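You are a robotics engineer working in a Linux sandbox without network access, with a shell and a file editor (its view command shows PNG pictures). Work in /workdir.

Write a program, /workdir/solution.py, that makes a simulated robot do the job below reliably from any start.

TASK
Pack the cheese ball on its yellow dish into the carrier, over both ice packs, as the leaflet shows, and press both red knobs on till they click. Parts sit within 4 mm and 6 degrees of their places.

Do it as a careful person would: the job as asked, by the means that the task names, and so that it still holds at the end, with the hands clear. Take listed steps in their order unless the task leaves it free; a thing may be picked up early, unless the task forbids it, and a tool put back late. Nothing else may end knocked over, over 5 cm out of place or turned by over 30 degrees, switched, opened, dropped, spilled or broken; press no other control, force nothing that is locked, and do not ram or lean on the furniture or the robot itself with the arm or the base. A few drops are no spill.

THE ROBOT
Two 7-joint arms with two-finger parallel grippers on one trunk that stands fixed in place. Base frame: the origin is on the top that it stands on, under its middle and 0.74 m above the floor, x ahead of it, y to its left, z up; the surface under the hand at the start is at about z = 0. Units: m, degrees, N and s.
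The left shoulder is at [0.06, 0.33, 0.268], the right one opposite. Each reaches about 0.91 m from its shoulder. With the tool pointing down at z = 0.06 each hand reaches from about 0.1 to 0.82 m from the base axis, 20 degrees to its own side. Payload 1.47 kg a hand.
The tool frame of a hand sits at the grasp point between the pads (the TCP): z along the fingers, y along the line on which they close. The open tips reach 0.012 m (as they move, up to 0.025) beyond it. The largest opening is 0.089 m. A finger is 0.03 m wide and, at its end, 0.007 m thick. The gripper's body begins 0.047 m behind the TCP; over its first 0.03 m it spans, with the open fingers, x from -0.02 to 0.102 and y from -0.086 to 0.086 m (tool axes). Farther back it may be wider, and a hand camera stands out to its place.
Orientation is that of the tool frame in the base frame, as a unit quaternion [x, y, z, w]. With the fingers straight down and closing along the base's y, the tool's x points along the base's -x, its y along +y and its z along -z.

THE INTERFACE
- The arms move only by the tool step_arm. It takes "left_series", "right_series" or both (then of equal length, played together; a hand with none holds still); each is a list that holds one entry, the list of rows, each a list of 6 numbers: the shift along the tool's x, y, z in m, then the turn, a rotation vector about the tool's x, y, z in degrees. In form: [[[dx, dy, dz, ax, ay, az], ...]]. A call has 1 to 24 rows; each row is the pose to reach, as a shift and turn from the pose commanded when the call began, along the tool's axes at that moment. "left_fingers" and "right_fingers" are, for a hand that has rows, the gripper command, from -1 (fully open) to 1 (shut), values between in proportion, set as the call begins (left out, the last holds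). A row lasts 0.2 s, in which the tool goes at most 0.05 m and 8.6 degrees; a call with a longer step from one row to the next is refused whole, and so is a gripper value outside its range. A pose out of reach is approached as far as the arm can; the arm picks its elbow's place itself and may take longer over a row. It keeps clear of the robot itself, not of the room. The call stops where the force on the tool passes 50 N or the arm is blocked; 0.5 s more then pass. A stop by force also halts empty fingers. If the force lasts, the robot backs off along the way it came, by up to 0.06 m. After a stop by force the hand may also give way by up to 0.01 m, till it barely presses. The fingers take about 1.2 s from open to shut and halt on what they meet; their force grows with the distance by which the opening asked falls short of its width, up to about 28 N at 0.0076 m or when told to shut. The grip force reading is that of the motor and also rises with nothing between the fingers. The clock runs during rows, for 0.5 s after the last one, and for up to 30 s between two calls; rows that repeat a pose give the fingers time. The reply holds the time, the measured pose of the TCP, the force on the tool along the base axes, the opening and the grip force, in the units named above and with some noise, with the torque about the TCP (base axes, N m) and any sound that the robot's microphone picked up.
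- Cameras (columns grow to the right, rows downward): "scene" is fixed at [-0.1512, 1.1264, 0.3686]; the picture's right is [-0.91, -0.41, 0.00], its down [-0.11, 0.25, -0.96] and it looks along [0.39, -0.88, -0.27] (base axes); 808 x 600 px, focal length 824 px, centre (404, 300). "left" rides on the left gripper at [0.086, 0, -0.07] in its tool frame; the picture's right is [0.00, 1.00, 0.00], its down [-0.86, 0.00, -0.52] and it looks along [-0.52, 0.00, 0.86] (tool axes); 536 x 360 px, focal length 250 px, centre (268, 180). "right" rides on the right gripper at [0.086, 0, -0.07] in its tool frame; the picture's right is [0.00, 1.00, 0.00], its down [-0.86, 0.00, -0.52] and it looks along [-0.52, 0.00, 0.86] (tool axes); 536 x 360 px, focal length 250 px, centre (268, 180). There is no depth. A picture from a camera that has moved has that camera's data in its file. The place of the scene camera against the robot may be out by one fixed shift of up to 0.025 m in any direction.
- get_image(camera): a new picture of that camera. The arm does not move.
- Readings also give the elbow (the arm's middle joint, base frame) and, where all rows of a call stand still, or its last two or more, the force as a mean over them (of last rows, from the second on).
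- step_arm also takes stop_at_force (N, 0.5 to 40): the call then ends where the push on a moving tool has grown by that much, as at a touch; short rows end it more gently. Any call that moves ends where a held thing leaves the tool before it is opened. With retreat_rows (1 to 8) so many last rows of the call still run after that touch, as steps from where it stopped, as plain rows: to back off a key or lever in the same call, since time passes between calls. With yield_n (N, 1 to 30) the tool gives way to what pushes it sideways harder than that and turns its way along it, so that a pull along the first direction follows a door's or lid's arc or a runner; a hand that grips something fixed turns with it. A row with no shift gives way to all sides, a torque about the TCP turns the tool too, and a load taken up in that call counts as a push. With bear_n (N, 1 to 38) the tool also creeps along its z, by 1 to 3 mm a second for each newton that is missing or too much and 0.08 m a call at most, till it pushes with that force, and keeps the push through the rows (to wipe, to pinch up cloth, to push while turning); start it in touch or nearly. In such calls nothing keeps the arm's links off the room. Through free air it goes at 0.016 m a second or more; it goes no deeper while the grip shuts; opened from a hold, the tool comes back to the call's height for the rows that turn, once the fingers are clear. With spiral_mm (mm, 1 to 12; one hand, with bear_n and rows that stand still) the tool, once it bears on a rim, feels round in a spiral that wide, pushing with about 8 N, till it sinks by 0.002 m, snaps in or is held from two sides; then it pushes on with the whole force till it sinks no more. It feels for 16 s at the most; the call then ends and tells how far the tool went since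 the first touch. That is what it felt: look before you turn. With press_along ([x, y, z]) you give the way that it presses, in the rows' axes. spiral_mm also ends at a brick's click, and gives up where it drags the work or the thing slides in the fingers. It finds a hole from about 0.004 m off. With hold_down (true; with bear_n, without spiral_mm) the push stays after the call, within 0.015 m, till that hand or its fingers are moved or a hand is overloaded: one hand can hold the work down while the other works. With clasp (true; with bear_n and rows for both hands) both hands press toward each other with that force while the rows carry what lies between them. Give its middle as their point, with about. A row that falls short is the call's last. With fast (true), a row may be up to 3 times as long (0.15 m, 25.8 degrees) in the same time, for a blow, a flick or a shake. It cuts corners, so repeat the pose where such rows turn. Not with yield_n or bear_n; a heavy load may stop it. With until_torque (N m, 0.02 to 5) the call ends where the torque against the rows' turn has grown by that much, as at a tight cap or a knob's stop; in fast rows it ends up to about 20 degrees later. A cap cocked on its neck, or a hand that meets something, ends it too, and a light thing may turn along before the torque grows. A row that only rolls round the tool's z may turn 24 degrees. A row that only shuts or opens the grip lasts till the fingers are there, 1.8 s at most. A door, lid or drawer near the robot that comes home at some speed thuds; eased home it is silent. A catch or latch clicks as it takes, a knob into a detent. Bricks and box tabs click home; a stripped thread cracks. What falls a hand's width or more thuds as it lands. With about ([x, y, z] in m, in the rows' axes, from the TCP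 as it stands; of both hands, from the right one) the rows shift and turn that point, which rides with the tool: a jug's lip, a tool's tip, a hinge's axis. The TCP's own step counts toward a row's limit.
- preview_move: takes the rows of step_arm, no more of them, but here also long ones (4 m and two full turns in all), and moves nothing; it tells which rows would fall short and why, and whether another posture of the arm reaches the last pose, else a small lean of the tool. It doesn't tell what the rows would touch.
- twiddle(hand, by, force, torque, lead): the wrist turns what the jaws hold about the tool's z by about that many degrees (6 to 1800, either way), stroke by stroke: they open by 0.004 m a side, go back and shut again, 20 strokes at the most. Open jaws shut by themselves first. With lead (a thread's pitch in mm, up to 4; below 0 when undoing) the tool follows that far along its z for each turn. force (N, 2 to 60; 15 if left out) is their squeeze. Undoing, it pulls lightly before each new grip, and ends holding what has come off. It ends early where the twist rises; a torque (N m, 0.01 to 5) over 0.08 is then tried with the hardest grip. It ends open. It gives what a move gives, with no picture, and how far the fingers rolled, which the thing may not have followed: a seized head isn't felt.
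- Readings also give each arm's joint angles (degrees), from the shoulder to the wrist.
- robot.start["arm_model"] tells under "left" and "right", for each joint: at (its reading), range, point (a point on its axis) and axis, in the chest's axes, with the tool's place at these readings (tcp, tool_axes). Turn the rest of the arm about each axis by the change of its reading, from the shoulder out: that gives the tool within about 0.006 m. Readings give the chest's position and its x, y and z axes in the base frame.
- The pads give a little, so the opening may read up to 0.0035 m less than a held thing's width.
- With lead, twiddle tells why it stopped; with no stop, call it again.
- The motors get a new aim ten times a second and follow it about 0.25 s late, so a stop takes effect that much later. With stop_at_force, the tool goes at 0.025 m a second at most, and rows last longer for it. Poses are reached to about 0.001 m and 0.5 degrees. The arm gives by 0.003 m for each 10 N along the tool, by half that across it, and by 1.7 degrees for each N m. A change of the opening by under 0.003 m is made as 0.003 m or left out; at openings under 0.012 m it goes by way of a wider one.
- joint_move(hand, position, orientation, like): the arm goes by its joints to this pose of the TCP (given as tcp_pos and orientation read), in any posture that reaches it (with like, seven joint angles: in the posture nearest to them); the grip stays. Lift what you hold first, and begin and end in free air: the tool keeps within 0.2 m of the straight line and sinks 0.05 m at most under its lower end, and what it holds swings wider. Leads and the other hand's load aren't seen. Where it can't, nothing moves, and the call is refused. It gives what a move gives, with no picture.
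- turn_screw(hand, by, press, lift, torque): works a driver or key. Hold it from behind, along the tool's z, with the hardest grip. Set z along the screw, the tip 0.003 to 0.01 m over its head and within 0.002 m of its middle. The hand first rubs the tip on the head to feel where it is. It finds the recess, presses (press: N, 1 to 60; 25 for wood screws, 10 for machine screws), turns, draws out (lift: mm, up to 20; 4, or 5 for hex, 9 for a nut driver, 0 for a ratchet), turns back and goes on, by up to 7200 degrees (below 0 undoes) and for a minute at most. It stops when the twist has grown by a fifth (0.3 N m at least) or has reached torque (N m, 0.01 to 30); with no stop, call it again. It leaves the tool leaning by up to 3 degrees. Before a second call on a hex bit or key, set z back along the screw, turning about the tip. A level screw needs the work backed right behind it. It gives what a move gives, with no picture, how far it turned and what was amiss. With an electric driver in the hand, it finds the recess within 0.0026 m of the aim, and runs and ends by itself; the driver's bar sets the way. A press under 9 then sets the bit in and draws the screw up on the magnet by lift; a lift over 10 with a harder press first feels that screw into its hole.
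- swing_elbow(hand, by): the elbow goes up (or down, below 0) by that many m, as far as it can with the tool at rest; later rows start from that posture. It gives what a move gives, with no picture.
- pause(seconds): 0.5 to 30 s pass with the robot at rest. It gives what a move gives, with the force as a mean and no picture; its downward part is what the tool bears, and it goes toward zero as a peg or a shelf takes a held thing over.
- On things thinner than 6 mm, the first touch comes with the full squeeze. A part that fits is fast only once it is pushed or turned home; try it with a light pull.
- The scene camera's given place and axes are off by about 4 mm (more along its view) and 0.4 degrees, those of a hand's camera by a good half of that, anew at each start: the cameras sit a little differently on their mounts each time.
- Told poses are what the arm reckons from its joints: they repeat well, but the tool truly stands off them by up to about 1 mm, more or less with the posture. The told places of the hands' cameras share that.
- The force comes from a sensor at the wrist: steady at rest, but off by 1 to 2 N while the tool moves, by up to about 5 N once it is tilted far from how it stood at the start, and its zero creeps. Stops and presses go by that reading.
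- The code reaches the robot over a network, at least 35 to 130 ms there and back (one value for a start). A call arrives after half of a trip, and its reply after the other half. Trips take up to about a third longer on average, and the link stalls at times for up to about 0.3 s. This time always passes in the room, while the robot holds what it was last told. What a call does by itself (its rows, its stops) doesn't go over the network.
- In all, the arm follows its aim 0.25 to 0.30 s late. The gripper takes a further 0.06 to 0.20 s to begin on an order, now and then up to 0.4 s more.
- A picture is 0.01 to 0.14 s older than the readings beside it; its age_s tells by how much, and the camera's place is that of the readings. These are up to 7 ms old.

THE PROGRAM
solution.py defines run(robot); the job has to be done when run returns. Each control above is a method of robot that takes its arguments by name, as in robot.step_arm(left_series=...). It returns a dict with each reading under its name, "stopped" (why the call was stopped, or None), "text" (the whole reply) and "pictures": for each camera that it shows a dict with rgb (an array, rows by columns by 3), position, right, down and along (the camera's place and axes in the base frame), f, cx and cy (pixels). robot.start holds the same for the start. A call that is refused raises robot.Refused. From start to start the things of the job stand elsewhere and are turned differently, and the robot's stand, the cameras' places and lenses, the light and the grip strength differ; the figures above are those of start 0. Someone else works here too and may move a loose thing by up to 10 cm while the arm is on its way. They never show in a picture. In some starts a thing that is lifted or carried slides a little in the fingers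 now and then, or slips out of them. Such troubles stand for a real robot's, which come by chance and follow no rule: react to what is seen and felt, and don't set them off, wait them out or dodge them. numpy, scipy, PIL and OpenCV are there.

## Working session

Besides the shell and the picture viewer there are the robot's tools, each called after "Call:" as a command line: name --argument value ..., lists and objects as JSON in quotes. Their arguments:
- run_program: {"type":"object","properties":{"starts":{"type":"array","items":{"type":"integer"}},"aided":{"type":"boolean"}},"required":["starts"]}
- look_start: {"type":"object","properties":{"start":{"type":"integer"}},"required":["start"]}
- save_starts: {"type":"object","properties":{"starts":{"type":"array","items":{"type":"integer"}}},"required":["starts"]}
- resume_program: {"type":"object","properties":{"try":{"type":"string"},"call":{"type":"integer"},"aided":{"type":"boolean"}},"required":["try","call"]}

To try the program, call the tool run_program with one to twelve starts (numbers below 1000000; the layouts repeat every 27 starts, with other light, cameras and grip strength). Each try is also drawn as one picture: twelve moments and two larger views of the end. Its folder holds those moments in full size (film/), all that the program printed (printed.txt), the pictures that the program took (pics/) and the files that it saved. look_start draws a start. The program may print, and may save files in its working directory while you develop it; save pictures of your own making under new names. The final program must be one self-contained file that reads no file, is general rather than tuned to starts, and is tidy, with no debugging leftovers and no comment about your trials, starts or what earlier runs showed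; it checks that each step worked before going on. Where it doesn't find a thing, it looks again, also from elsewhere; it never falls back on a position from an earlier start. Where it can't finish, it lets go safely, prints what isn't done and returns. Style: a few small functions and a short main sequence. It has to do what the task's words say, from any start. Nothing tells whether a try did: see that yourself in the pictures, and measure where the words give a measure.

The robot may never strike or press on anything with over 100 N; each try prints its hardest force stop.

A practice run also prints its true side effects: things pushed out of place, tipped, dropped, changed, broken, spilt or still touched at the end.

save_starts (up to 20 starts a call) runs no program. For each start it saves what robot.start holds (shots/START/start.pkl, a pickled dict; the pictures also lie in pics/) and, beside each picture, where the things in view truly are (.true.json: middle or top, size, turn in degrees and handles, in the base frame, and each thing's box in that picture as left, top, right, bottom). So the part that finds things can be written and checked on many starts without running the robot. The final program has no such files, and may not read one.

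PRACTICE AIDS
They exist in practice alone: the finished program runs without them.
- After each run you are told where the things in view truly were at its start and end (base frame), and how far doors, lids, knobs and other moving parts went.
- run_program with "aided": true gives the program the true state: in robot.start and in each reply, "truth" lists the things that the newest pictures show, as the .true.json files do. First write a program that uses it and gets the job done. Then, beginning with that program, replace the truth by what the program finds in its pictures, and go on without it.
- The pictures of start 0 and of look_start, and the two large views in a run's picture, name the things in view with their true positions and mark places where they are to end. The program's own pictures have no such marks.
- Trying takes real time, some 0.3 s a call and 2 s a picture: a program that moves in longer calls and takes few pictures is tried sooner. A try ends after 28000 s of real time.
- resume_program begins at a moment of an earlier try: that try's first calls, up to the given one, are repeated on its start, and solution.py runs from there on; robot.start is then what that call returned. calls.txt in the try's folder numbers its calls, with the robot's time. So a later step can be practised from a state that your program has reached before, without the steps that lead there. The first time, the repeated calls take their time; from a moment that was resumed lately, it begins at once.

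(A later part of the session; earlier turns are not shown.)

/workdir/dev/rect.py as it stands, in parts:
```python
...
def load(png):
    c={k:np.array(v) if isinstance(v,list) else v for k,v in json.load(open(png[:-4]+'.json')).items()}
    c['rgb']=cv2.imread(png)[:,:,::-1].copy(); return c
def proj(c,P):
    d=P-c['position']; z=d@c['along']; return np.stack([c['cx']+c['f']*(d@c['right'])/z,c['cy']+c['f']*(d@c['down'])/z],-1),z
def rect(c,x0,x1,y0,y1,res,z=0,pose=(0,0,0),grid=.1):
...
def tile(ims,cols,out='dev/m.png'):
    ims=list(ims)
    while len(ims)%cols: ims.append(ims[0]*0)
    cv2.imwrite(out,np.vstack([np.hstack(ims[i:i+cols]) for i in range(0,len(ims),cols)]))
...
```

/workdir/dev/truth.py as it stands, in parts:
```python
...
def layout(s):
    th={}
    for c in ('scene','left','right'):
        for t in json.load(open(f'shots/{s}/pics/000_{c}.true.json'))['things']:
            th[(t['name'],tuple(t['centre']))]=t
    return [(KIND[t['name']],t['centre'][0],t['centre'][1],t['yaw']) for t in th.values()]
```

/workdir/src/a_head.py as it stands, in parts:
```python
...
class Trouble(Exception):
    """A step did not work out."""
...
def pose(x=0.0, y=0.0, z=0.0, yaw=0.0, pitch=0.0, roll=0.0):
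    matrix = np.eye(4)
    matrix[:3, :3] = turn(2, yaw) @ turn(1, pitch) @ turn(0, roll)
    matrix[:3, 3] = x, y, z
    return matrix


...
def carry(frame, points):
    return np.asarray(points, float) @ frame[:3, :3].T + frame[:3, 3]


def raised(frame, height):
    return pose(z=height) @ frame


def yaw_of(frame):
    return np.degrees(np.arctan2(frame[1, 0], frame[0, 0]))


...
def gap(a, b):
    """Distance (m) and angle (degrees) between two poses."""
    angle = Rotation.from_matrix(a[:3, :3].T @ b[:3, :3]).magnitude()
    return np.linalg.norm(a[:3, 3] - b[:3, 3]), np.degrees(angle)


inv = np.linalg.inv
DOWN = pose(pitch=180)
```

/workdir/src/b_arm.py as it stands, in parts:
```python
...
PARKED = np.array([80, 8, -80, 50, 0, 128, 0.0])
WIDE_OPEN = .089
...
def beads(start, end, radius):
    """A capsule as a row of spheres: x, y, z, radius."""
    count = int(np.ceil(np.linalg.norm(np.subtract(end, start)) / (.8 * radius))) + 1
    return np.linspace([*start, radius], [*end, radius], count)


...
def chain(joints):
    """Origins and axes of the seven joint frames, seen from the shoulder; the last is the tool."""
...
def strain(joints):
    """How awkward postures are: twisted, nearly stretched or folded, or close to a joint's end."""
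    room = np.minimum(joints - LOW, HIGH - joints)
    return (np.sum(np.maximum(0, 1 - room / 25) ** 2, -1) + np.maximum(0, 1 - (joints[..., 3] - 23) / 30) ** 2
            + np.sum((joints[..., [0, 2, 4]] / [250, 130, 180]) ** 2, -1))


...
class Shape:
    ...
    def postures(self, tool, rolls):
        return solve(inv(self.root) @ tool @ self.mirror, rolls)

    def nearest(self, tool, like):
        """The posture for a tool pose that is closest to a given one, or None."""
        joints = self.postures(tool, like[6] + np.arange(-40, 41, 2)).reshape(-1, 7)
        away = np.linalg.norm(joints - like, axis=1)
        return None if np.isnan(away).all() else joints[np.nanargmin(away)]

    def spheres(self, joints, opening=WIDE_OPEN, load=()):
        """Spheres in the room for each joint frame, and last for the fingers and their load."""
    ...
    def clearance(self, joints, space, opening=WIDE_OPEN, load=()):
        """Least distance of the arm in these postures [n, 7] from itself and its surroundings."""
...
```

```bash
cd /workdir; cat > src/c_move.py <<'E'

# ---------------------------------------------------------------- moving

CRUISE = .175       # the hand and its load cross the table above this height
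ROLLS = np.arange(-170, 171, 5.0)


class Arm(Shape):
    """One arm: its latest readings, its plans and its moves."""

    def __init__(self, robot, side):
        chest = robot.start["chest position"]
        super().__init__(side, np.add(chest, robot.start["arm_model"][side]["point"][0]))
        self.robot, self.side = robot, side
        self.mount = np.eye(4)
        self.note(robot.start)

    def note(self, reply):
        def read(name):
            return np.array(reply[f"{self.side}_{name}"], float)
        self.at = pose(*read("tcp_pos"))
        self.at[:3, :3] = Rotation.from_quat(read("orientation")).as_matrix()
        self.joints, self.force = read("joint angles"), read("wrist_force")
        self.opening = float(read("gripper_width"))
        self.reply = reply
        return reply

    def step(self, rows, opening=None, **options):
        options[f"{self.side}_series"] = [np.asarray(rows, float).tolist()]
        if opening is not None:
            options[f"{self.side}_fingers"] = float(np.clip(1 - 2 * opening / WIDE_OPEN, -1, 1))
        return self.note(self.robot.step_arm(**options))

    def rows_to(self, target, stride):
        way = inv(self.at) @ target
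        last = np.r_[way[:3, 3], Rotation.from_matrix(way[:3, :3]).as_rotvec(degrees=True)]
        count = max(np.linalg.norm(last[:3]) / stride, np.linalg.norm(last[3:]) / 5, 1)
        return np.linspace(0, last, min(int(np.ceil(count)), 24) + 1)[1:]

    def glide(self, target, stride=.015, **options):
        """Goes straight to a pose; tells whether it got there without a stop."""
        return not self.step(self.rows_to(target, stride), **options)["stopped"]

    def settle(self, target):
        """Goes straight to a pose and takes out what error is left."""
        for _ in range(3):
            if not self.glide(target):
                raise Trouble(f"the {self.side} hand was stopped on its way")
            shift, angle = gap(self.at, target)
            if shift < .0004 and angle < .2:
                break

    def set_fingers(self, opening):
        self.step(np.zeros((2, 6)), opening)
        return self.opening

    def top_of(self, tool, load=()):
        """The pose above this one from which the hand can cross the table."""
        balls = np.vstack([[0, 0, .02, .015], np.reshape(load, (-1, 4))])
        top = raised(tool, max(0, CRUISE - np.min(carry(tool, balls[:, :3])[:, 2] - balls[:, 3])))
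        out = carry(top, (0, 0, -.247)) - self.root[:3, 3]
        reach = np.hypot(*out[:2])
        limit = .076 + np.sqrt(max(.625 ** 2 - out[2] ** 2, 0))
        top[:2, 3] -= out[:2] / reach * max(0, reach - limit)
        return top

    def station(self, tools, space, opening=WIDE_OPEN, load=()):
        """The best run of postures through poses that lie one above the other: (cost, postures)."""
        runs = [self.postures(tools[0], ROLLS)]
        for tool in tools[1:]:
            options = self.postures(tool, ROLLS)
            jump = np.nan_to_num(np.abs(options[:, None] - runs[-1][:, :, None]).max(-1), nan=999)
            chosen = np.take_along_axis(options, jump.argmin(-1)[..., None], 1)
            runs.append(np.where(jump.min(-1)[..., None] < 50, chosen, np.nan))
        runs = np.stack(runs, 2).reshape(-1, len(tools), 7)
        runs = runs[~np.isnan(runs).any((1, 2))]
        if not len(runs):
            return np.inf, None
        runs = runs[np.argsort(strain(runs).max(1))[:40]]
        clear = self.clearance(runs.reshape(-1, 7), space, opening, load).reshape(len(runs), -1).min(1)
        cost = np.where(clear > .003, strain(runs).max(1) + 3 * np.maximum(0, 1 - clear / .035) ** 2, np.inf)
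        return cost.min(), runs[cost.argmin()]

    def passable(self, a, b, space, load, margin):
        line = np.linspace(a, b, int(np.abs(b - a).max() / 3) + 2)
        if len(load) and chain(line)[-1][1][:, 2, 2].max() > np.cos(np.radians(145)):
            return False
        return self.clearance(line, space, self.opening, load).min() > margin

    def route(self, start, goal, space, load):
        """Postures that lead from one high posture to another, by way of random ones where needed."""
        space = dict(space, solid=space["solid"] + [(pose(z=-1), np.array([9, 9, 1 + CRUISE - .045]))])
        margin = min(.02, self.clearance(np.array([start, goal]), space, self.opening, load).min() - .004)
        dice, nodes, verdicts = np.random.default_rng(0), [start, goal], {}
        for _ in range(8):
            path = self.search(nodes, verdicts, lambda a, b: self.passable(a, b, space, load, margin))
            if path:
                return path
            for _ in range(25):
                like = start + dice.uniform() * (goal - start) + dice.normal(0, 15, 7)
                tool = self.tool(like)
                height = np.clip(tool[2, 3] + dice.uniform(0, .1), .25, .6)
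                node = self.nearest(pose(*tool[:2, 3], height, yaw_of(tool) + 180) @ DOWN, like)
                if node is not None and self.clearance(node[None], space, self.opening, load)[0] > margin:
                    nodes.append(node)
        raise Trouble(f"no free way for the {self.side} arm")

    @staticmethod
    def search(nodes, verdicts, passable):
        """The shortest chain of nodes from the first to the second; links are tested only when needed."""
        def length(i, j):
            return np.linalg.norm(nodes[i] - nodes[j])
        queue, done = [(0.0, 0.0, [0])], set()
        while queue:
            _, cost, path = heapq.heappop(queue)
            link, last = tuple(path[-2:]), path[-1]
            if last in done:
                continue
            if len(link) == 2 and link not in verdicts:
                verdicts[link] = passable(nodes[link[0]], nodes[last])
            if not verdicts.get(link, True):
                continue
            if last == 1:
                return [nodes[i] for i in path]
            done.add(last)
            for other in set(range(len(nodes))) - done:
                total = cost + length(last, other) + 20
                heapq.heappush(queue, (total + length(other, 1), total, path + [other]))
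        return None

    def swing(self, goal):
        """Goes to a posture by the joints, in pieces short enough to keep to the planned line."""
        start = self.joints
        if np.abs(goal - start).max() < .3:
            return
        for joints in np.linspace(start, goal, int(np.max(np.abs(goal - start) / ([60] * 6 + [120]))) + 2)[1:]:
            tool = self.tool(joints)
            try:
                reply = self.robot.joint_move(hand=self.side, position=tool[:3, 3].tolist(), like=joints.tolist(),
                                              orientation=Rotation.from_matrix(tool[:3, :3]).as_quat().tolist())
            except self.robot.Refused as refusal:
                raise Trouble(f"the {self.side} arm refused a move: {refusal}") from None
            if self.note(reply)["stopped"]:
                raise Trouble(f"the {self.side} arm was stopped: {reply['stopped']}")

    def travel(self, postures, space, load=()):
        """Rises, crosses the table to the first of these postures and goes on through the others."""
        top = self.nearest(self.top_of(self.at, load), self.joints)
        if top is None:
            raise Trouble(f"the {self.side} arm cannot rise")
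        for joints in self.route(top, postures[0], space, load) + list(postures[1:]):
            self.swing(joints)

E
cat > dev/hook.py <<'E'

# ---- dev hooks
import pickle as _pk
_LOG=open('log.txt','w')
def log(*a):
    print(*a,file=_LOG); _LOG.flush()
np.set_printoptions(precision=4,suppress=True,linewidth=200)
class Spy:
    def __init__(s,robot): s._r=robot; s.start=robot.start; s.Refused=robot.Refused; s.n=0; s.shots=[]
    def __getattr__(s,name):
        f=getattr(s._r,name)
        def g(**k):
            s.n+=1
            try: r=f(**k)
            except s.Refused as e:
                log(s.n,name,'REFUSED',e,k); raise
            side=k.get('hand') or k.get('camera') or ('left' if 'left_series' in k else 'right')
            if name=='preview_move': log(s.n,name,r['text'][:400]); return r
            if name=='get_image' or side not in('left','right'):
                log(s.n,name,side); 
                s.shots.append(dict(n=s.n,side=side,pic={a:b for a,b in r['pictures'][side].items()} if side in r.get('pictures',{}) else None,truth=r.get('truth'),rd={a:b for a,b in r.items() if a not in('pictures','text','truth')}))
                return r
            extra=[l for l in r['text'].split('\n') if not l.startswith(('left_','right_','clock','chest','left joints','right joints'))]
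            dq=np.abs(np.array(k['like'])-r[side+'_joint angles']).max().round(1) if 'like' in k else ''
            log(s.n,f"{r['clock']:.1f}",name[:4],side[0],r[side+'_tcp_pos'],'q',np.round(r[side+'_joint angles']).astype(int).tolist(),dq,'F',r[side+'_wrist_force'],'M',r[side+'_wrist_torque'],'w',r[side+'_gripper_width'],r[side+'_finger_force'],{a:b for a,b in k.items() if a not in('left_series','right_series','hand','position','orientation','like')} or '',extra or '')
            return r
        return g
    def dump(s): _pk.dump(s.shots,open('shots.pkl','wb'))
E
cat > dev/e1.py <<'E'
POLE=np.vstack([beads((0,0,0),(0,0,.06),.045),beads((-.07,0,.09),(.04,0,.09),.025),beads((0,0,.1),(-.14,0,.65),.022)])
def box(lo,hi): return pose(*(np.add(lo,hi)/2)),np.subtract(hi,lo)/2
def run(robot):
    robot=Spy(robot)
    A={k:Arm(robot,k) for k in('left','right')}
    y0=.096
    def space(side):
        o=A['left' if side=='right' else 'right']
        return dict(solid=[box((.74,-9,-1),(9,9,9)),box((-9,-9,-1),(9,y0-.585,9)),box((.11,y0+.575,-1),(9,9,.17)),box((.2,y0+.7,0),(9,9,.47))],work=[box((-9,-9,-1),(9,9,0))],robot=np.vstack([POLE]+o.spheres(o.joints)))
    L,R=A['left'],A['right']
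    for a in (L,R): a.travel([PARKED],space(a.side)); robot.get_image(camera=a.side)
    def visit(a,T,hover=.1,op=WIDE_OPEN):
        c,run=a.station([T,raised(T,hover),a.top_of(raised(T,hover))],space(a.side),op)
        log('station',T[:3,3],c,run.round(0).tolist() if run is not None else None)
        a.travel(run[:0:-1],space(a.side))
    # dish views (start 9: dish at .219,-.086 yaw -142)
    for yaw,pitch,d in ((38,0,.0),(128,-10,.06),(218,0,.03),(218,-20,.1),(308,-10,.06),(83,31,0)):
        T=pose(.219,-.086,.14 if pitch>=0 else .11,yaw)@pose(-d)@DOWN@pose(pitch=pitch)
        a=R if yaw!=218 else L
        o=L if a is R else R
        o.travel([PARKED],space(o.side))
        visit(a,T,.0); robot.get_image(camera=a.side)
    L.travel([PARKED],space('left'))
    for r,az,yaw in ((.11,0,180),(.13,-40,180),(.15,20,90),(.2,-20,200),(.23,60,0)):
        T=pose(.06,-.33,.06,az)@pose(r,yaw=yaw-az)@DOWN
        try:
            if az==60: T=raised(T,.08)
            R.set_fingers(.05)
            visit(R,T,.1,.05)
            robot.preview_move(right_series=[R.rows_to(T,.02).tolist()])
            R.glide(T,.02); log(gap(R.at,T), R.clearance(R.joints[None],space('right'),.05))
            R.glide(raised(T,.1),.02)
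        except Trouble as e: log('TROUBLE',e)
    robot.dump()
E
cat src/a_head.py src/b_arm.py src/c_move.py dev/hook.py dev/e1.py > solution.py
```

```text
(no output)
```

Call:
run_program --starts '[9]' --aided true

```text
start 9: the program ran to its end; ended at 151 s after 99 calls; force stops 1, the hardest at 65 N; side effects: none; picture: runs/005_start9/film.png
truly, at the start (base frame, m): carrier base middle [0.4, 0.181, 0.031], turned -87.0 degrees; ice pack middle [0.16, 0.153, 0.011], turned 46.0 degrees; ice pack middle [0.213, 0.379, 0.011], turned -104.0 degrees; carrier shelf middle [0.519, -0.244, 0.018], turned -158.0 degrees; cheese ball dish middle [0.219, -0.086, 0.047], turned -142.0 degrees; carrier dome middle [0.368, 0.513, 0.068], turned 86.0 degrees; locking knob middle [0.298, -0.37, 0.011], turned 163.0 degrees; locking knob middle [0.253, -0.297, 0.011], turned 13.0 degrees; leaflet middle [0.632, 0.11, 0.133], turned -95.0 degrees
truly, at the end (base frame, m): carrier base middle [0.4, 0.181, 0.031], turned -87.0 degrees; ice pack middle [0.16, 0.153, 0.011], turned 46.0 degrees; ice pack middle [0.213, 0.379, 0.011], turned -104.0 degrees; carrier shelf middle [0.519, -0.244, 0.018], turned -158.0 degrees; cheese ball dish middle [0.219, -0.086, 0.047], turned -142.0 degrees; carrier dome middle [0.368, 0.513, 0.068], turned 86.0 degrees; locking knob middle [0.298, -0.37, 0.011], turned 163.0 degrees; locking knob middle [0.253, -0.297, 0.011], turned 13.0 degrees
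```

```bash
cd /workdir; ls runs/005_start9; sed -e 's/ M \[[^]]*\]//' runs/005_start9/log.txt | cut -c1-260 | awk 'NR<14 || NR>48'
```

```text
calls.txt
film
film.png
log.txt
pics
printed.txt
shots.pkl
solution.py
1 2.1 join l [0.4636, 0.3261, 0.414] q [77, -15, -63, 90, -14, 104, -69] 3.4 F [-0.4, -0.5, 0.0] w 0.0889 0.1  ['head pan, tilt: [18.5, 62.4]']
2 4.3 join l [0.418, 0.2852, 0.5849] q [78, 7, -76, 50, -1, 128, 1] 3.5 F [-0.1, 0.3, -0.3] w 0.0889 0.1  ['head pan, tilt: [18.5, 62.4]']
3 get_image left
4 5.3 join r [0.3854, -0.0675, 0.3085] q [37, -12, 2, 116, 0, 76, -141] 0.4 F [-0.1, 0.0, -0.1] w 0.0889 0.0  ['head pan, tilt: [18.5, 62.4]']
5 7.5 join r [0.47, -0.1893, 0.4373] q [50, -2, -31, 83, 1, 102, -71] 8.9 F [-0.3, 0.3, -0.2] w 0.0889 0.1  ['head pan, tilt: [18.5, 62.4]']
6 9.9 join r [0.4172, -0.2855, 0.5848] q [78, 6, -75, 50, -2, 128, 2] 4.7 F [-0.1, 0.3, 0.0] w 0.0889 0.1  ['head pan, tilt: [18.5, 62.4]']
7 get_image right
8 11.0 join l [0.4048, 0.2882, 0.5847] q [90, -3, -72, 54, -13, 129, 10] 3.4 F [0.4, -0.1, -0.3] w 0.0889 0.1  ['head pan, tilt: [18.5, 62.4]']
9 12.1 join l [0.4169, 0.2855, 0.5846] q [79, 8, -79, 50, 0, 128, 0] 1.4 F [-0.5, -0.2, -0.1] w 0.0889 0.0  ['head pan, tilt: [18.5, 62.4]']
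station [ 0.219 -0.086  0.14 ] 0.35868061541741114 [[-16.0, -72.0, 64.0, 154.0, 59.0, 85.0, 150.0], [-16.0, -72.0, 64.0, 154.0, 59.0, 85.0, 150.0], [-19.0, -73.0, 54.0, 146.0, 51.0, 94.0, 150.0]]
10 13.4 join r [0.4047, -0.2886, 0.585] q [89, -3, -71, 54, -13, 128, 10] 5.2 F [-0.2, 0.0, -0.2] w 0.0889 0.1  ['head pan, tilt: [18.5, 62.4]']
11 15.4 join r [0.3268, -0.119, 0.5698] q [52, -9, -12, 67, 0, 120, 58] 1.8 F [0.1, 0.4, -0.1] w 0.0889 0.1  ['head pan, tilt: [18.5, 62.4]']
12 17.3 join r [0.1396, 0.0321, 0.5073] q [20, -16, 43, 80, 12, 111, 106] 0.2 F [-0.1, 0.5, -0.1] w 0.0889 0.2  ['head pan, tilt: [18.5, 62.4]']
44 58.0 join r [0.3515, -0.0876, 0.4288] q [58, -15, -16, 99, -2, 98, -28] 2.0 F [-0.2, 0.8, 0.0] w 0.0889 0.0  ['head pan, tilt: [18.5, 62.4]']
45 59.7 join r [0.1818, -0.0391, 0.2099] q [40, -29, 30, 143, 6, 67, -65] 0.8 F [-0.3, 0.2, -0.1] w 0.0889 0.1  ['head pan, tilt: [18.5, 62.4]']
46 60.9 join r [0.1817, -0.0382, 0.1101] q [23, -22, 50, 152, 11, 48, -65] 1.3 F [-0.1, 0.4, -0.5] w 0.0889 0.1  ['head pan, tilt: [18.5, 62.4]']
47 get_image right
48 62.1 join l [0.4051, 0.2889, 0.5848] q [89, -2, -72, 54, -13, 128, 10] 7.8 F [0.2, -0.4, -0.3] w 0.0889 0.1  ['head pan, tilt: [18.5, 62.4]']
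49 63.1 join l [0.4177, 0.2854, 0.5842] q [79, 7, -78, 50, -1, 128, 1] 2.5 F [-0.1, -0.3, 0.1] w 0.0889 0.1  ['head pan, tilt: [18.5, 62.4]']
station [ 0.219 -0.086  0.14 ] 0.39005690934550896 [[-19.0, -20.0, 80.0, 135.0, 6.0, 77.0, 150.0], [-19.0, -20.0, 80.0, 135.0, 6.0, 77.0, 150.0], [-3.0, -20.0, 63.0, 129.0, 3.0, 88.0, 150.0]]
50 64.4 join r [0.1819, -0.0378, 0.2096] q [28, -33, 40, 143, 12, 68, -70] 1.6 F [0.1, 0.2, -0.6] w 0.0889 0.0  ['head pan, tilt: [18.5, 62.4]']
51 67.4 join r [0.2018, -0.0626, 0.2022] q [13, -26, 51, 136, 7, 78, 40] 0.6 F [0.5, 0.4, -0.3] w 0.0889 0.0  ['head pan, tilt: [18.5, 62.4]']
52 70.4 join r [0.2192, -0.0857, 0.2069] q [-4, -20, 63, 129, 3, 88, 150] 0.6 F [0.0, 1.0, -0.3] w 0.0889 0.0  ['head pan, tilt: [18.5, 62.4]']
53 71.6 join r [0.2188, -0.0861, 0.1399] q [-19, -21, 81, 135, 7, 77, 149] 0.9 F [0.4, 0.4, -0.4] w 0.0889 0.0  ['head pan, tilt: [18.5, 62.4]']
54 get_image right
55 72.9 join l [0.4056, 0.2876, 0.584] q [81, -2, -65, 54, -12, 128, 9] 4.7 F [-0.2, -0.5, -0.4] w 0.0889 0.1  ['head pan, tilt: [18.5, 62.4]']
56 74.0 join l [0.4174, 0.2845, 0.5846] q [77, 7, -76, 50, -1, 128, 1] 4.0 F [-0.1, -0.6, -0.3] w 0.0889 0.0  ['head pan, tilt: [18.5, 62.4]']
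57 75.6 step r [0.2189, -0.0862, 0.1399] q [-19, -21, 80, 135, 7, 77, 149]  F [0.7, 0.4, -0.3] w 0.0499 0.0 {'right_fingers': -0.12359550561797761} ['head pan, tilt: [18.5, 62.4]']
station [ 0.17 -0.33  0.06] 3.084582998516789 [[106.0, 43.0, -133.0, 176.0, -136.0, -45.0, 110.0], [102.0, 62.0, -145.0, 167.0, -148.0, -73.0, 110.0], [100.0, 64.0, -150.0, 160.0, -153.0, -82.0, 110.0]]
58 77.5 join r [0.2189, -0.086, 0.2072] q [-12, -28, 69, 129, 9, 89, 143] 0.4 F [0.4, 0.7, -0.2] w 0.0499 0.0  ['head pan, tilt: [18.5, 62.4]']
59 79.1 join r [0.2727, -0.0105, 0.294] q [25, -15, 29, 118, 4, 81, 125] 0.3 F [0.4, 0.2, -0.4] w 0.0499 0.0  ['head pan, tilt: [18.5, 62.4]']
60 80.7 join r [0.3578, 0.0374, 0.2981] q [54, -1, -3, 107, 0, 74, 106] 7.9 F [0.0, 0.3, -0.5] w 0.0499 0.2  ['head pan, tilt: [18.5, 62.4]']
61 82.6 join r [0.637, -0.1023, 0.2338] q [69, 15, -46, 117, -48, 22, 116] 1.3 F [-0.5, 1.1, 0.6] w 0.0499 0.1  ['head pan, tilt: [18.5, 62.4]']
62 84.4 join r [0.5794, -0.2074, 0.1828] q [82, 31, -86, 126, -97, -28, 125] 1.0 F [-0.1, 0.2, -0.2] w 0.0499 0.1  ['head pan, tilt: [18.5, 62.4]']
63 86.3 join r [0.2868, -0.3153, 0.2503] q [92, 52, -129, 137, -142, -83, 130] 3.8 F [0.0, -0.1, -0.5] w 0.0499 0.0  ['head pan, tilt: [18.5, 62.4]']
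64 joint_move REFUSED it found no way there; nothing moved {'hand': 'right', 'position': [0.16999999999999993, -0.32999999999999996, 0.20999999999999977], 'like': [99.98030492161257, 64.03999327991016, -150.0769261461959, 159.80225029839767, -153.0584609589040
TROUBLE the right arm refused a move: it found no way there; nothing moved
65 87.4 step r [0.2871, -0.3153, 0.2501] q [92, 51, -129, 137, -142, -83, 130]  F [0.0, 0.1, -0.4] w 0.0499 0.2 {'right_fingers': -0.12359550561797761} ['head pan, tilt: [18.5, 62.4]']
station [ 0.1596 -0.4136  0.06  ] inf [[38.0, -41.0, -53.0, 173.0, 133.0, -45.0, -150.0], [41.0, -61.0, -40.0, 164.0, 144.0, -73.0, -150.0], [43.0, -63.0, -35.0, 158.0, 149.0, -82.0, -150.0]]
66 89.1 join r [0.2056, -0.1501, 0.2501] q [128, 63, -128, 138, -136, -92, 137] 2.5 F [0.2, 0.2, -0.2] w 0.0499 0.1  ['head pan, tilt: [18.5, 62.4]']
67 91.1 join r [0.3423, -0.0104, 0.3199] q [112, 37, -110, 142, -79, -89, 80] 1.2 F [0.2, -0.1, -0.5] w 0.0499 0.1  ['head pan, tilt: [18.5, 62.4]']
68 98.1 join r [0.5141, -0.1609, 0.4827] q [-4, -32, 14, 150, 157, 60, -154] 179.0 F [0.8, 0.3, -0.2] w 0.0499 0.0  ['head pan, tilt: [18.5, 62.4]']
69 103.8 join r [0.4489, -0.4843, 0.4494] q [0, -39, 4, 145, -85, 61, 106] 146.6 F [-0.5, 4.9, 0.8] w 0.0663 1.3  ['head pan, tilt: [18.5, 62.4]', 'stops so far: 1, the hardest at 65 N', 'stopped (right hand): the force on the tool passed its limit at 65 N (th
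TROUBLE the right arm was stopped: stopped (right hand): the force on the tool passed its limit at 65 N (the readings are from after the stop); the commanded pose is now the measured one
70 105.0 step r [0.4491, -0.4828, 0.4485] q [0, -40, 3, 146, -86, 60, 105]  F [-1.4, 4.8, 0.2] w 0.0515 0.9 {'right_fingers': -0.12359550561797761} ['head pan, tilt: [18.5, 62.4]', 'stops so far: 1, the hardest at 65 N']
station [ 0.201  -0.2787  0.06  ] 2.2058264252783433 [[124.0, 32.0, -124.0, 168.0, -137.0, -40.0, -130.0], [125.0, 51.0, -138.0, 160.0, -145.0, -67.0, -130.0], [124.0, 55.0, -143.0, 154.0, -149.0, -77.0, -130.0]]
71 107.8 join r [0.5906, -0.3707, 0.3543] q [14, -18, -18, 135, -103, 19, 71] 11.5 F [0.6, 1.0, -0.7] w 0.0497 0.2  ['the right forearm leant on something, up to 35 N', 'head pan, tilt: [18.5, 62.4]', 'stops so far: 2, the hardest at 65 N', 'stopped (right han
TROUBLE the right arm was stopped: stopped (right hand): the arm was blocked (forearm on something outside); the commanded pose is now the measured one
72 108.8 step r [0.5906, -0.3707, 0.3545] q [14, -18, -18, 135, -103, 19, 71]  F [0.6, 1.0, -0.7] w 0.0497 0.2 {'right_fingers': -0.12359550561797761} ['head pan, tilt: [18.5, 62.4]', 'stops so far: 2, the hardest at 65 N']
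station [ 0.2479 -0.3984  0.06  ] 2.7391527065531154 [[105.0, 94.0, -103.0, 175.0, 77.0, 95.0, -90.0], [99.0, 89.0, -131.0, 166.0, 50.0, 98.0, -90.0], [96.0, 85.0, -140.0, 159.0, 41.0, 101.0, -90.0]]
73 110.0 join r [0.5906, -0.3707, 0.3545] q [14, -18, -18, 135, -103, 19, 71] 0.9 F [0.4, 1.0, -0.6] w 0.0497 0.0  ['head pan, tilt: [18.5, 62.4]', 'stops so far: 2, the hardest at 65 N']
74 111.8 join r [0.5528, -0.2282, 0.2184] q [49, 6, -54, 122, -126, -27, 86] 1.3 F [0.3, 0.6, -0.4] w 0.0497 0.1  ['head pan, tilt: [18.5, 62.4]', 'stops so far: 2, the hardest at 65 N']
75 113.5 join r [0.3963, -0.2293, 0.2499] q [86, 31, -94, 110, -148, -75, 99] 1.7 F [0.1, 0.5, -0.9] w 0.0497 0.1  ['head pan, tilt: [18.5, 62.4]', 'stops so far: 2, the hardest at 65 N']
76 115.3 join r [0.6232, -0.1262, 0.3477] q [88, 19, -89, 110, -101, -29, 51] 1.4 F [0.1, 0.6, -0.4] w 0.0497 0.0  ['head pan, tilt: [18.5, 62.4]', 'stops so far: 2, the hardest at 65 N']
77 117.1 join r [0.6913, -0.2623, 0.3906] q [89, 4, -83, 112, -56, 20, 2] 2.8 F [0.2, 0.8, -0.5] w 0.0497 0.1  ['head pan, tilt: [18.5, 62.4]', 'stops so far: 2, the hardest at 65 N']
78 119.1 join r [0.5215, -0.2484, 0.2497] q [90, -5, -78, 114, -6, 67, -48] 4.5 F [0.2, 0.3, -0.2] w 0.0497 0.1  ['head pan, tilt: [18.5, 62.4]', 'stops so far: 2, the hardest at 65 N']
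79 120.8 join r [0.3238, -0.4097, 0.1747] q [94, 40, -109, 137, 18, 84, -69] 0.5 F [0.1, -0.3, -0.3] w 0.0497 0.0  ['head pan, tilt: [18.5, 62.4]', 'stops so far: 2, the hardest at 65 N']
80 122.6 join r [0.2481, -0.3982, 0.2101] q [97, 85, -140, 159, 41, 101, -89] 0.7 F [0.1, 0.4, -0.4] w 0.0497 0.2  ['head pan, tilt: [18.5, 62.4]', 'stops so far: 2, the hardest at 65 N']
81 123.6 join r [0.2484, -0.3984, 0.1601] q [100, 88, -131, 166, 49, 97, -89] 1.1 F [-0.2, 0.4, -0.3] w 0.0497 0.1  ['head pan, tilt: [18.5, 62.4]', 'stops so far: 2, the hardest at 65 N']
82 preview_move every row is in reach
83 126.0 step r [0.2476, -0.3987, 0.0597] q [102, 107, -100, 174, 82, 108, -92]  F [0.6, 0.7, -0.2] w 0.0497 0.0  ['head pan, tilt: [18.5, 62.4]', 'stops so far: 2, the hardest at 65 N']
(np.float64(0.0005405530834784876), np.float64(0.138032900326486)) [0.0086]
84 127.9 step r [0.2476, -0.3986, 0.1602] q [91, 98, -129, 165, 54, 107, -96]  F [0.0, 0.4, -0.4] w 0.0497 0.0  ['head pan, tilt: [18.5, 62.4]', 'stops so far: 2, the hardest at 65 N']
85 128.9 step r [0.2477, -0.3985, 0.1599] q [91, 98, -129, 165, 54, 107, -96]  F [0.0, 0.4, -0.3] w 0.0497 0.1 {'right_fingers': -0.12359550561797761} ['head pan, tilt: [18.5, 62.4]', 'stops so far: 2, the hardest at 65 N']
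station [ 0.175  -0.1308  0.14  ] 0.3898487009715135 [[15.0, -62.0, 46.0, 166.0, 42.0, 72.0, -155.0], [10.0, -65.0, 34.0, 153.0, 31.0, 88.0, -155.0], [10.0, -65.0, 34.0, 153.0, 31.0, 88.0, -155.0]]
86 130.8 join r [0.2474, -0.3984, 0.2096] q [88, 93, -138, 158, 45, 109, -97] 1.9 F [0.0, 0.5, -0.7] w 0.0497 0.1  ['head pan, tilt: [18.5, 62.4]', 'stops so far: 2, the hardest at 65 N']
87 131.9 join r [0.2688, -0.3646, 0.25] q [88, 92, -142, 149, 44, 115, -83] 1.1 F [0.2, 0.4, -0.5] w 0.0497 0.0  ['head pan, tilt: [18.5, 62.4]', 'stops so far: 2, the hardest at 65 N']
88 133.6 join r [0.4985, -0.3527, 0.2662] q [100, 65, -122, 142, 74, 68, -100] 1.2 F [-0.1, 0.7, -0.1] w 0.0497 0.1  ['head pan, tilt: [18.5, 62.4]', 'stops so far: 2, the hardest at 65 N']
89 135.3 join r [0.6019, -0.2438, 0.2812] q [110, 42, -103, 134, 106, 26, -117] 2.0 F [0.5, 0.5, -0.5] w 0.0497 0.2  ['head pan, tilt: [18.5, 62.4]', 'stops so far: 2, the hardest at 65 N']
90 137.1 join r [0.5014, -0.1354, 0.2226] q [122, 13, -82, 128, 130, -23, -128] 8.3 F [0.3, 0.7, -1.1] w 0.0497 0.0  ['head pan, tilt: [18.5, 62.4]', 'stops so far: 2, the hardest at 65 N']
91 138.8 join r [0.2066, -0.0676, 0.2497] q [134, -11, -64, 118, 169, -67, -153] 0.8 F [0.2, 0.2, -0.4] w 0.0497 0.1  ['head pan, tilt: [18.5, 62.4]', 'stops so far: 2, the hardest at 65 N']
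92 140.6 join r [0.4238, 0.0606, 0.3742] q [94, -13, -30, 120, 116, -22, -139] 0.4 F [0.4, 0.5, 0.1] w 0.0497 0.2  ['head pan, tilt: [18.5, 62.4]', 'stops so far: 2, the hardest at 65 N']
93 142.5 join r [0.3384, 0.1689, 0.4363] q [54, -14, 5, 122, 63, 23, -125] 0.2 F [0.2, 0.4, -0.4] w 0.0497 0.1  ['head pan, tilt: [18.5, 62.4]', 'stops so far: 2, the hardest at 65 N']
94 144.5 join r [0.2883, 0.0156, 0.2546] q [16, -15, 37, 125, 10, 67, -110] 2.2 F [0.0, 0.2, -0.1] w 0.0497 0.1  ['head pan, tilt: [18.5, 62.4]', 'stops so far: 2, the hardest at 65 N']
95 146.3 join r [0.1753, -0.1312, 0.2394] q [14, -63, 32, 153, 28, 86, -152] 4.2 F [0.3, 0.4, -0.4] w 0.0497 0.0  ['head pan, tilt: [18.5, 62.4]', 'stops so far: 2, the hardest at 65 N']
96 147.1 join r [0.1755, -0.1308, 0.2397] q [14, -62, 32, 153, 28, 86, -152] 4.1 F [0.1, 0.5, -0.2] w 0.0497 0.1  ['head pan, tilt: [18.5, 62.4]', 'stops so far: 2, the hardest at 65 N']
97 preview_move every row is in reach
98 148.8 step r [0.1747, -0.131, 0.1398] q [18, -59, 43, 167, 39, 69, -152]  F [0.2, 0.6, -0.5] w 0.0497 0.0  ['head pan, tilt: [18.5, 62.4]', 'stops so far: 2, the hardest at 65 N']
(np.float64(0.0004056323119356977), np.float64(0.16205682887044584)) [0.0271]
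99 150.7 step r [0.1751, -0.131, 0.2409] q [14, -63, 32, 153, 28, 86, -152]  F [0.0, -0.2, -0.4] w 0.0497 0.0  ['head pan, tilt: [18.5, 62.4]', 'stops so far: 2, the hardest at 65 N']
```

```bash
cd /workdir; python3 - <<'E'
import pickle,sys; sys.path.insert(0,'dev'); from rect import *
S=pickle.load(open('runs/005_start9/shots.pkl','rb'))
print([(s['n'],s['side']) for s in S]); print(S[0]['rd'].keys())
ims=[cv2.convertScaleAbs(s['pic']['rgb'][::-1,::-1,::-1],alpha=1.3) for s in S]
tile(ims[:1]+ims[2:],3)
tile([cv2.convertScaleAbs(rect(S[k]['pic'],-.09,.09,-.07,.07,.0004,z,(.219,-.086,-142),.02),alpha=1.6) for z in (.005,.045) for k in (2,3,4)],3,'dev/m2.png')
E
```

```text
[(3, 'left'), (7, 'right'), (16, 'right'), (22, 'right'), (32, 'left'), (38, 'left'), (47, 'right'), (54, 'right')]
dict_keys(['stopped', 'taken'])
```

View /workdir/dev/m.png

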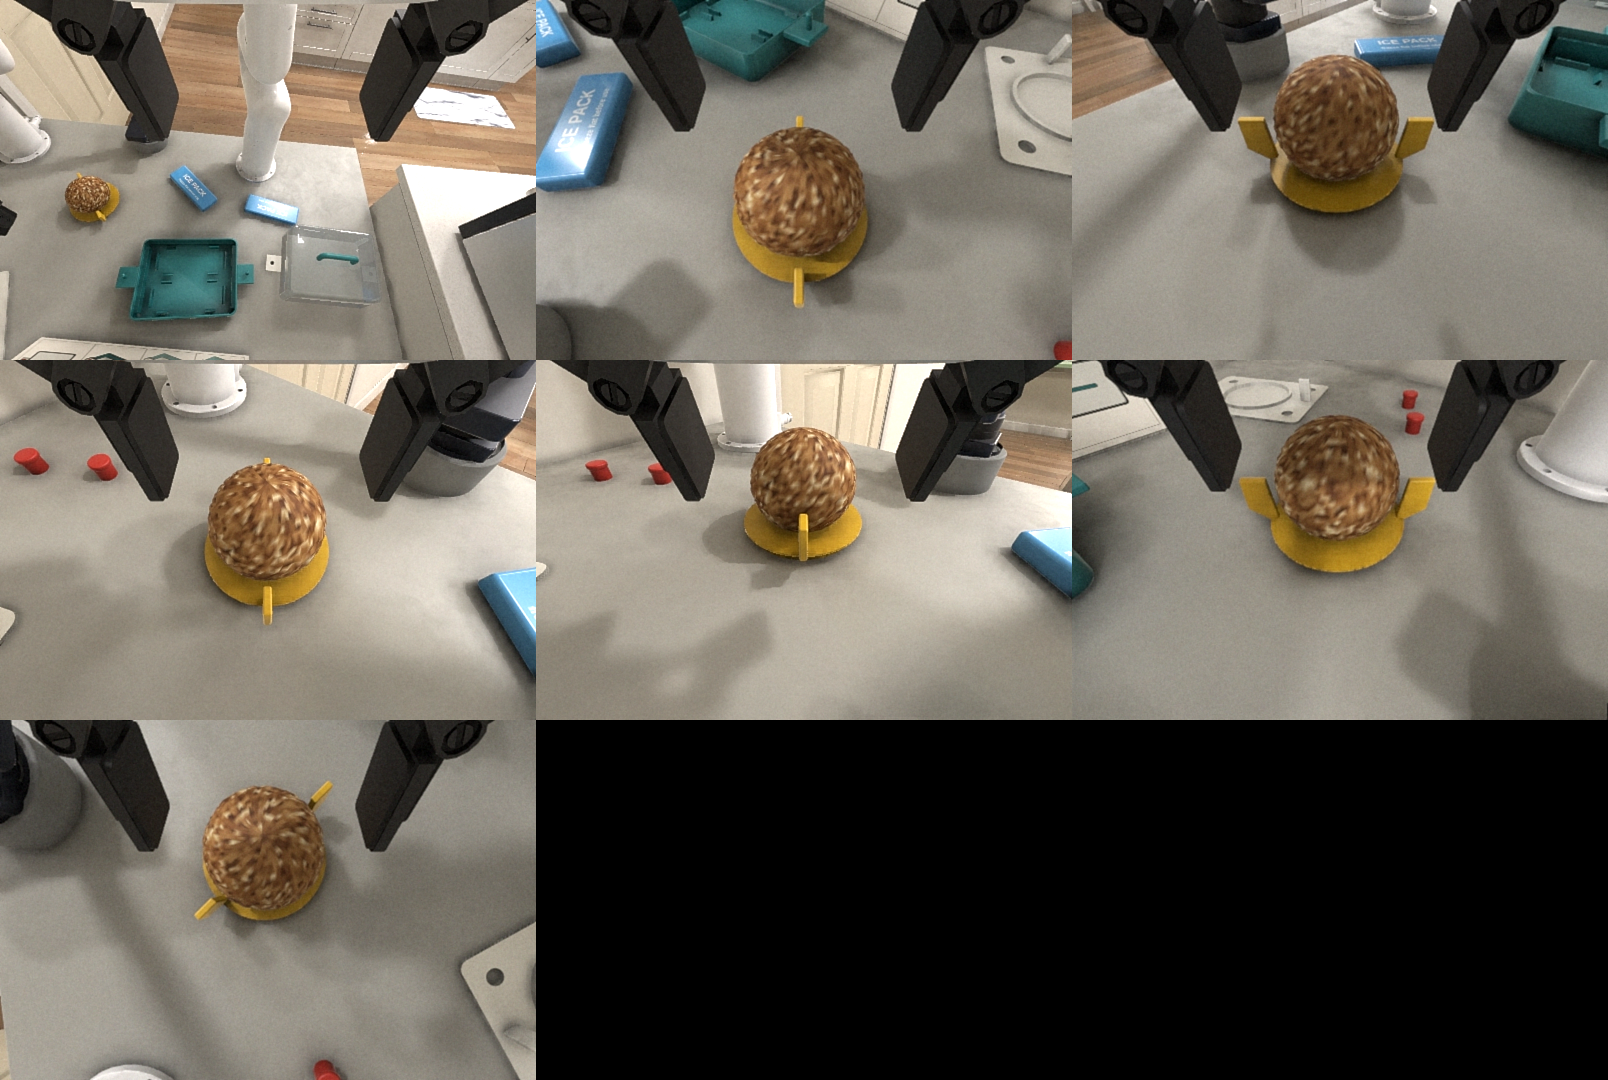

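```bash
cd /workdir; python3 - <<'E'
import pickle,sys; sys.path.insert(0,'dev'); from rect import *; from truth import *
from scipy.spatial.transform import Rotation as Rot
np.set_printoptions(precision=2,suppress=True,linewidth=200)
M=[];stats={}
for s in range(27):
    st=pickle.load(open(f'shots/{s}/start.pkl','rb'))
    for side in('left','right'):
        c=st['pictures'][side]; R=Rot.from_quat(st[side+'_orientation'])
        C=Rot.from_matrix(np.c_[c['right'],c['down'],c['along']])
        g=c['rgb'].astype(float).mean(2); dark=g[218:228]<55
        M.append(np.r_[R.inv().apply(c['position']-st[side+'_tcp_pos'])*1000,(R.inv()*C*Rot.from_matrix(np.c_[[0,1,0],[-.857,0,-.515],[-.515,0,.857]]).inv()).as_rotvec(degrees=True)])
    for side,c in st['pictures'].items():
        rgb=c['rgb'].astype(np.float32)+1
        hsv=cv2.cvtColor(rgb/256,cv2.COLOR_RGB2HSV); m=(hsv[...,1]<.3)&(hsv[...,2]>.25)
        w=np.median(rgb[m]/rgb[m].mean(1,keepdims=True),0); stats.setdefault('cast',[]).append(np.r_[w,np.median(rgb[m])])
        hsv=cv2.cvtColor(rgb/w.astype(np.float32)/256,cv2.COLOR_RGB2HSV)
        for k,x,y,yaw in layout(s):
            pts={'base':[(0,0,.003),(.12,0,.04),(-.12,0,.04),(.0,.08,.03),(0,-.08,.03)],'pack':[(.065,0,.022),(-.065,0,.022)],'knob':[(0,0,.02)],'dish':[(0,0,.07),(.066,0,.03),(-.066,0,.03),(0,.052,.008),(0,-.052,.008)],'dome':[(0,0,.131)],'shelf':[(0,0,.004)]}.get(k,[])
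            for p in pts:
                P=np.array([x,y,0])+Rot.from_euler('z',yaw,degrees=True).apply(p); uv,z=proj(c,P)
                if z>0 and 0<uv[0]<hsv.shape[1] and 0<uv[1]<hsv.shape[0]:
                    h=hsv[int(uv[1]),int(uv[0])].copy(); h[0]=(h[0]+30)%360-30
                    if h[1]>.25 or k=='shelf': stats.setdefault('ball' if p[2]==.07 else k,[]).append(h)
M=np.array(M); print(M.mean(0),M.std(0))
for k,v in stats.items(): print(k,len(v),np.percentile(v,[3,10,50,90,97],axis=0).T.round(2).tolist())
E
```

```text
[ 85.63   0.01 -70.58  -0.    -0.12  -0.  ] [0.8  0.8  0.18 0.04 0.06 0.06]
cast 81 [[0.99, 1.0, 1.05, 1.1, 1.11], [1.0, 1.0, 1.01, 1.03, 1.03], [0.87, 0.89, 0.94, 0.99, 1.0], [101.0, 107.0, 122.0, 148.0, 159.8]]
base 298 [[182.6, 184.08, 187.39, 189.23, 189.96], [0.44, 0.51, 0.58, 0.66, 0.69], [0.17, 0.23, 0.35, 0.45, 0.5]]
shelf 62 [[-14.08, 29.34, 176.81, 260.75, 293.33], [0.0, 0.01, 0.01, 0.03, 0.04], [0.37, 0.46, 0.59, 0.72, 0.76]]
dish 85 [[26.92, 30.23, 42.57, 44.54, 45.54], [0.29, 0.34, 0.67, 0.8, 0.84], [0.18, 0.21, 0.36, 0.53, 0.59]]
knob 50 [[1.69, 2.19, 3.29, 4.67, 7.09], [0.33, 0.5, 0.69, 0.72, 0.74], [0.29, 0.37, 0.45, 0.6, 0.65]]
dome 26 [[183.37, 184.41, 186.46, 189.18, 190.26], [0.44, 0.47, 0.53, 0.57, 0.58], [0.2, 0.26, 0.36, 0.48, 0.5]]
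pack 81 [[207.21, 207.6, 208.9, 210.26, 211.2], [0.43, 0.54, 0.6, 0.64, 0.64], [0.28, 0.4, 0.58, 0.75, 0.83]]
ball 22 [[26.51, 27.4, 29.16, 32.09, 32.77], [0.38, 0.42, 0.54, 0.59, 0.64], [0.26, 0.26, 0.33, 0.46, 0.51]]
```

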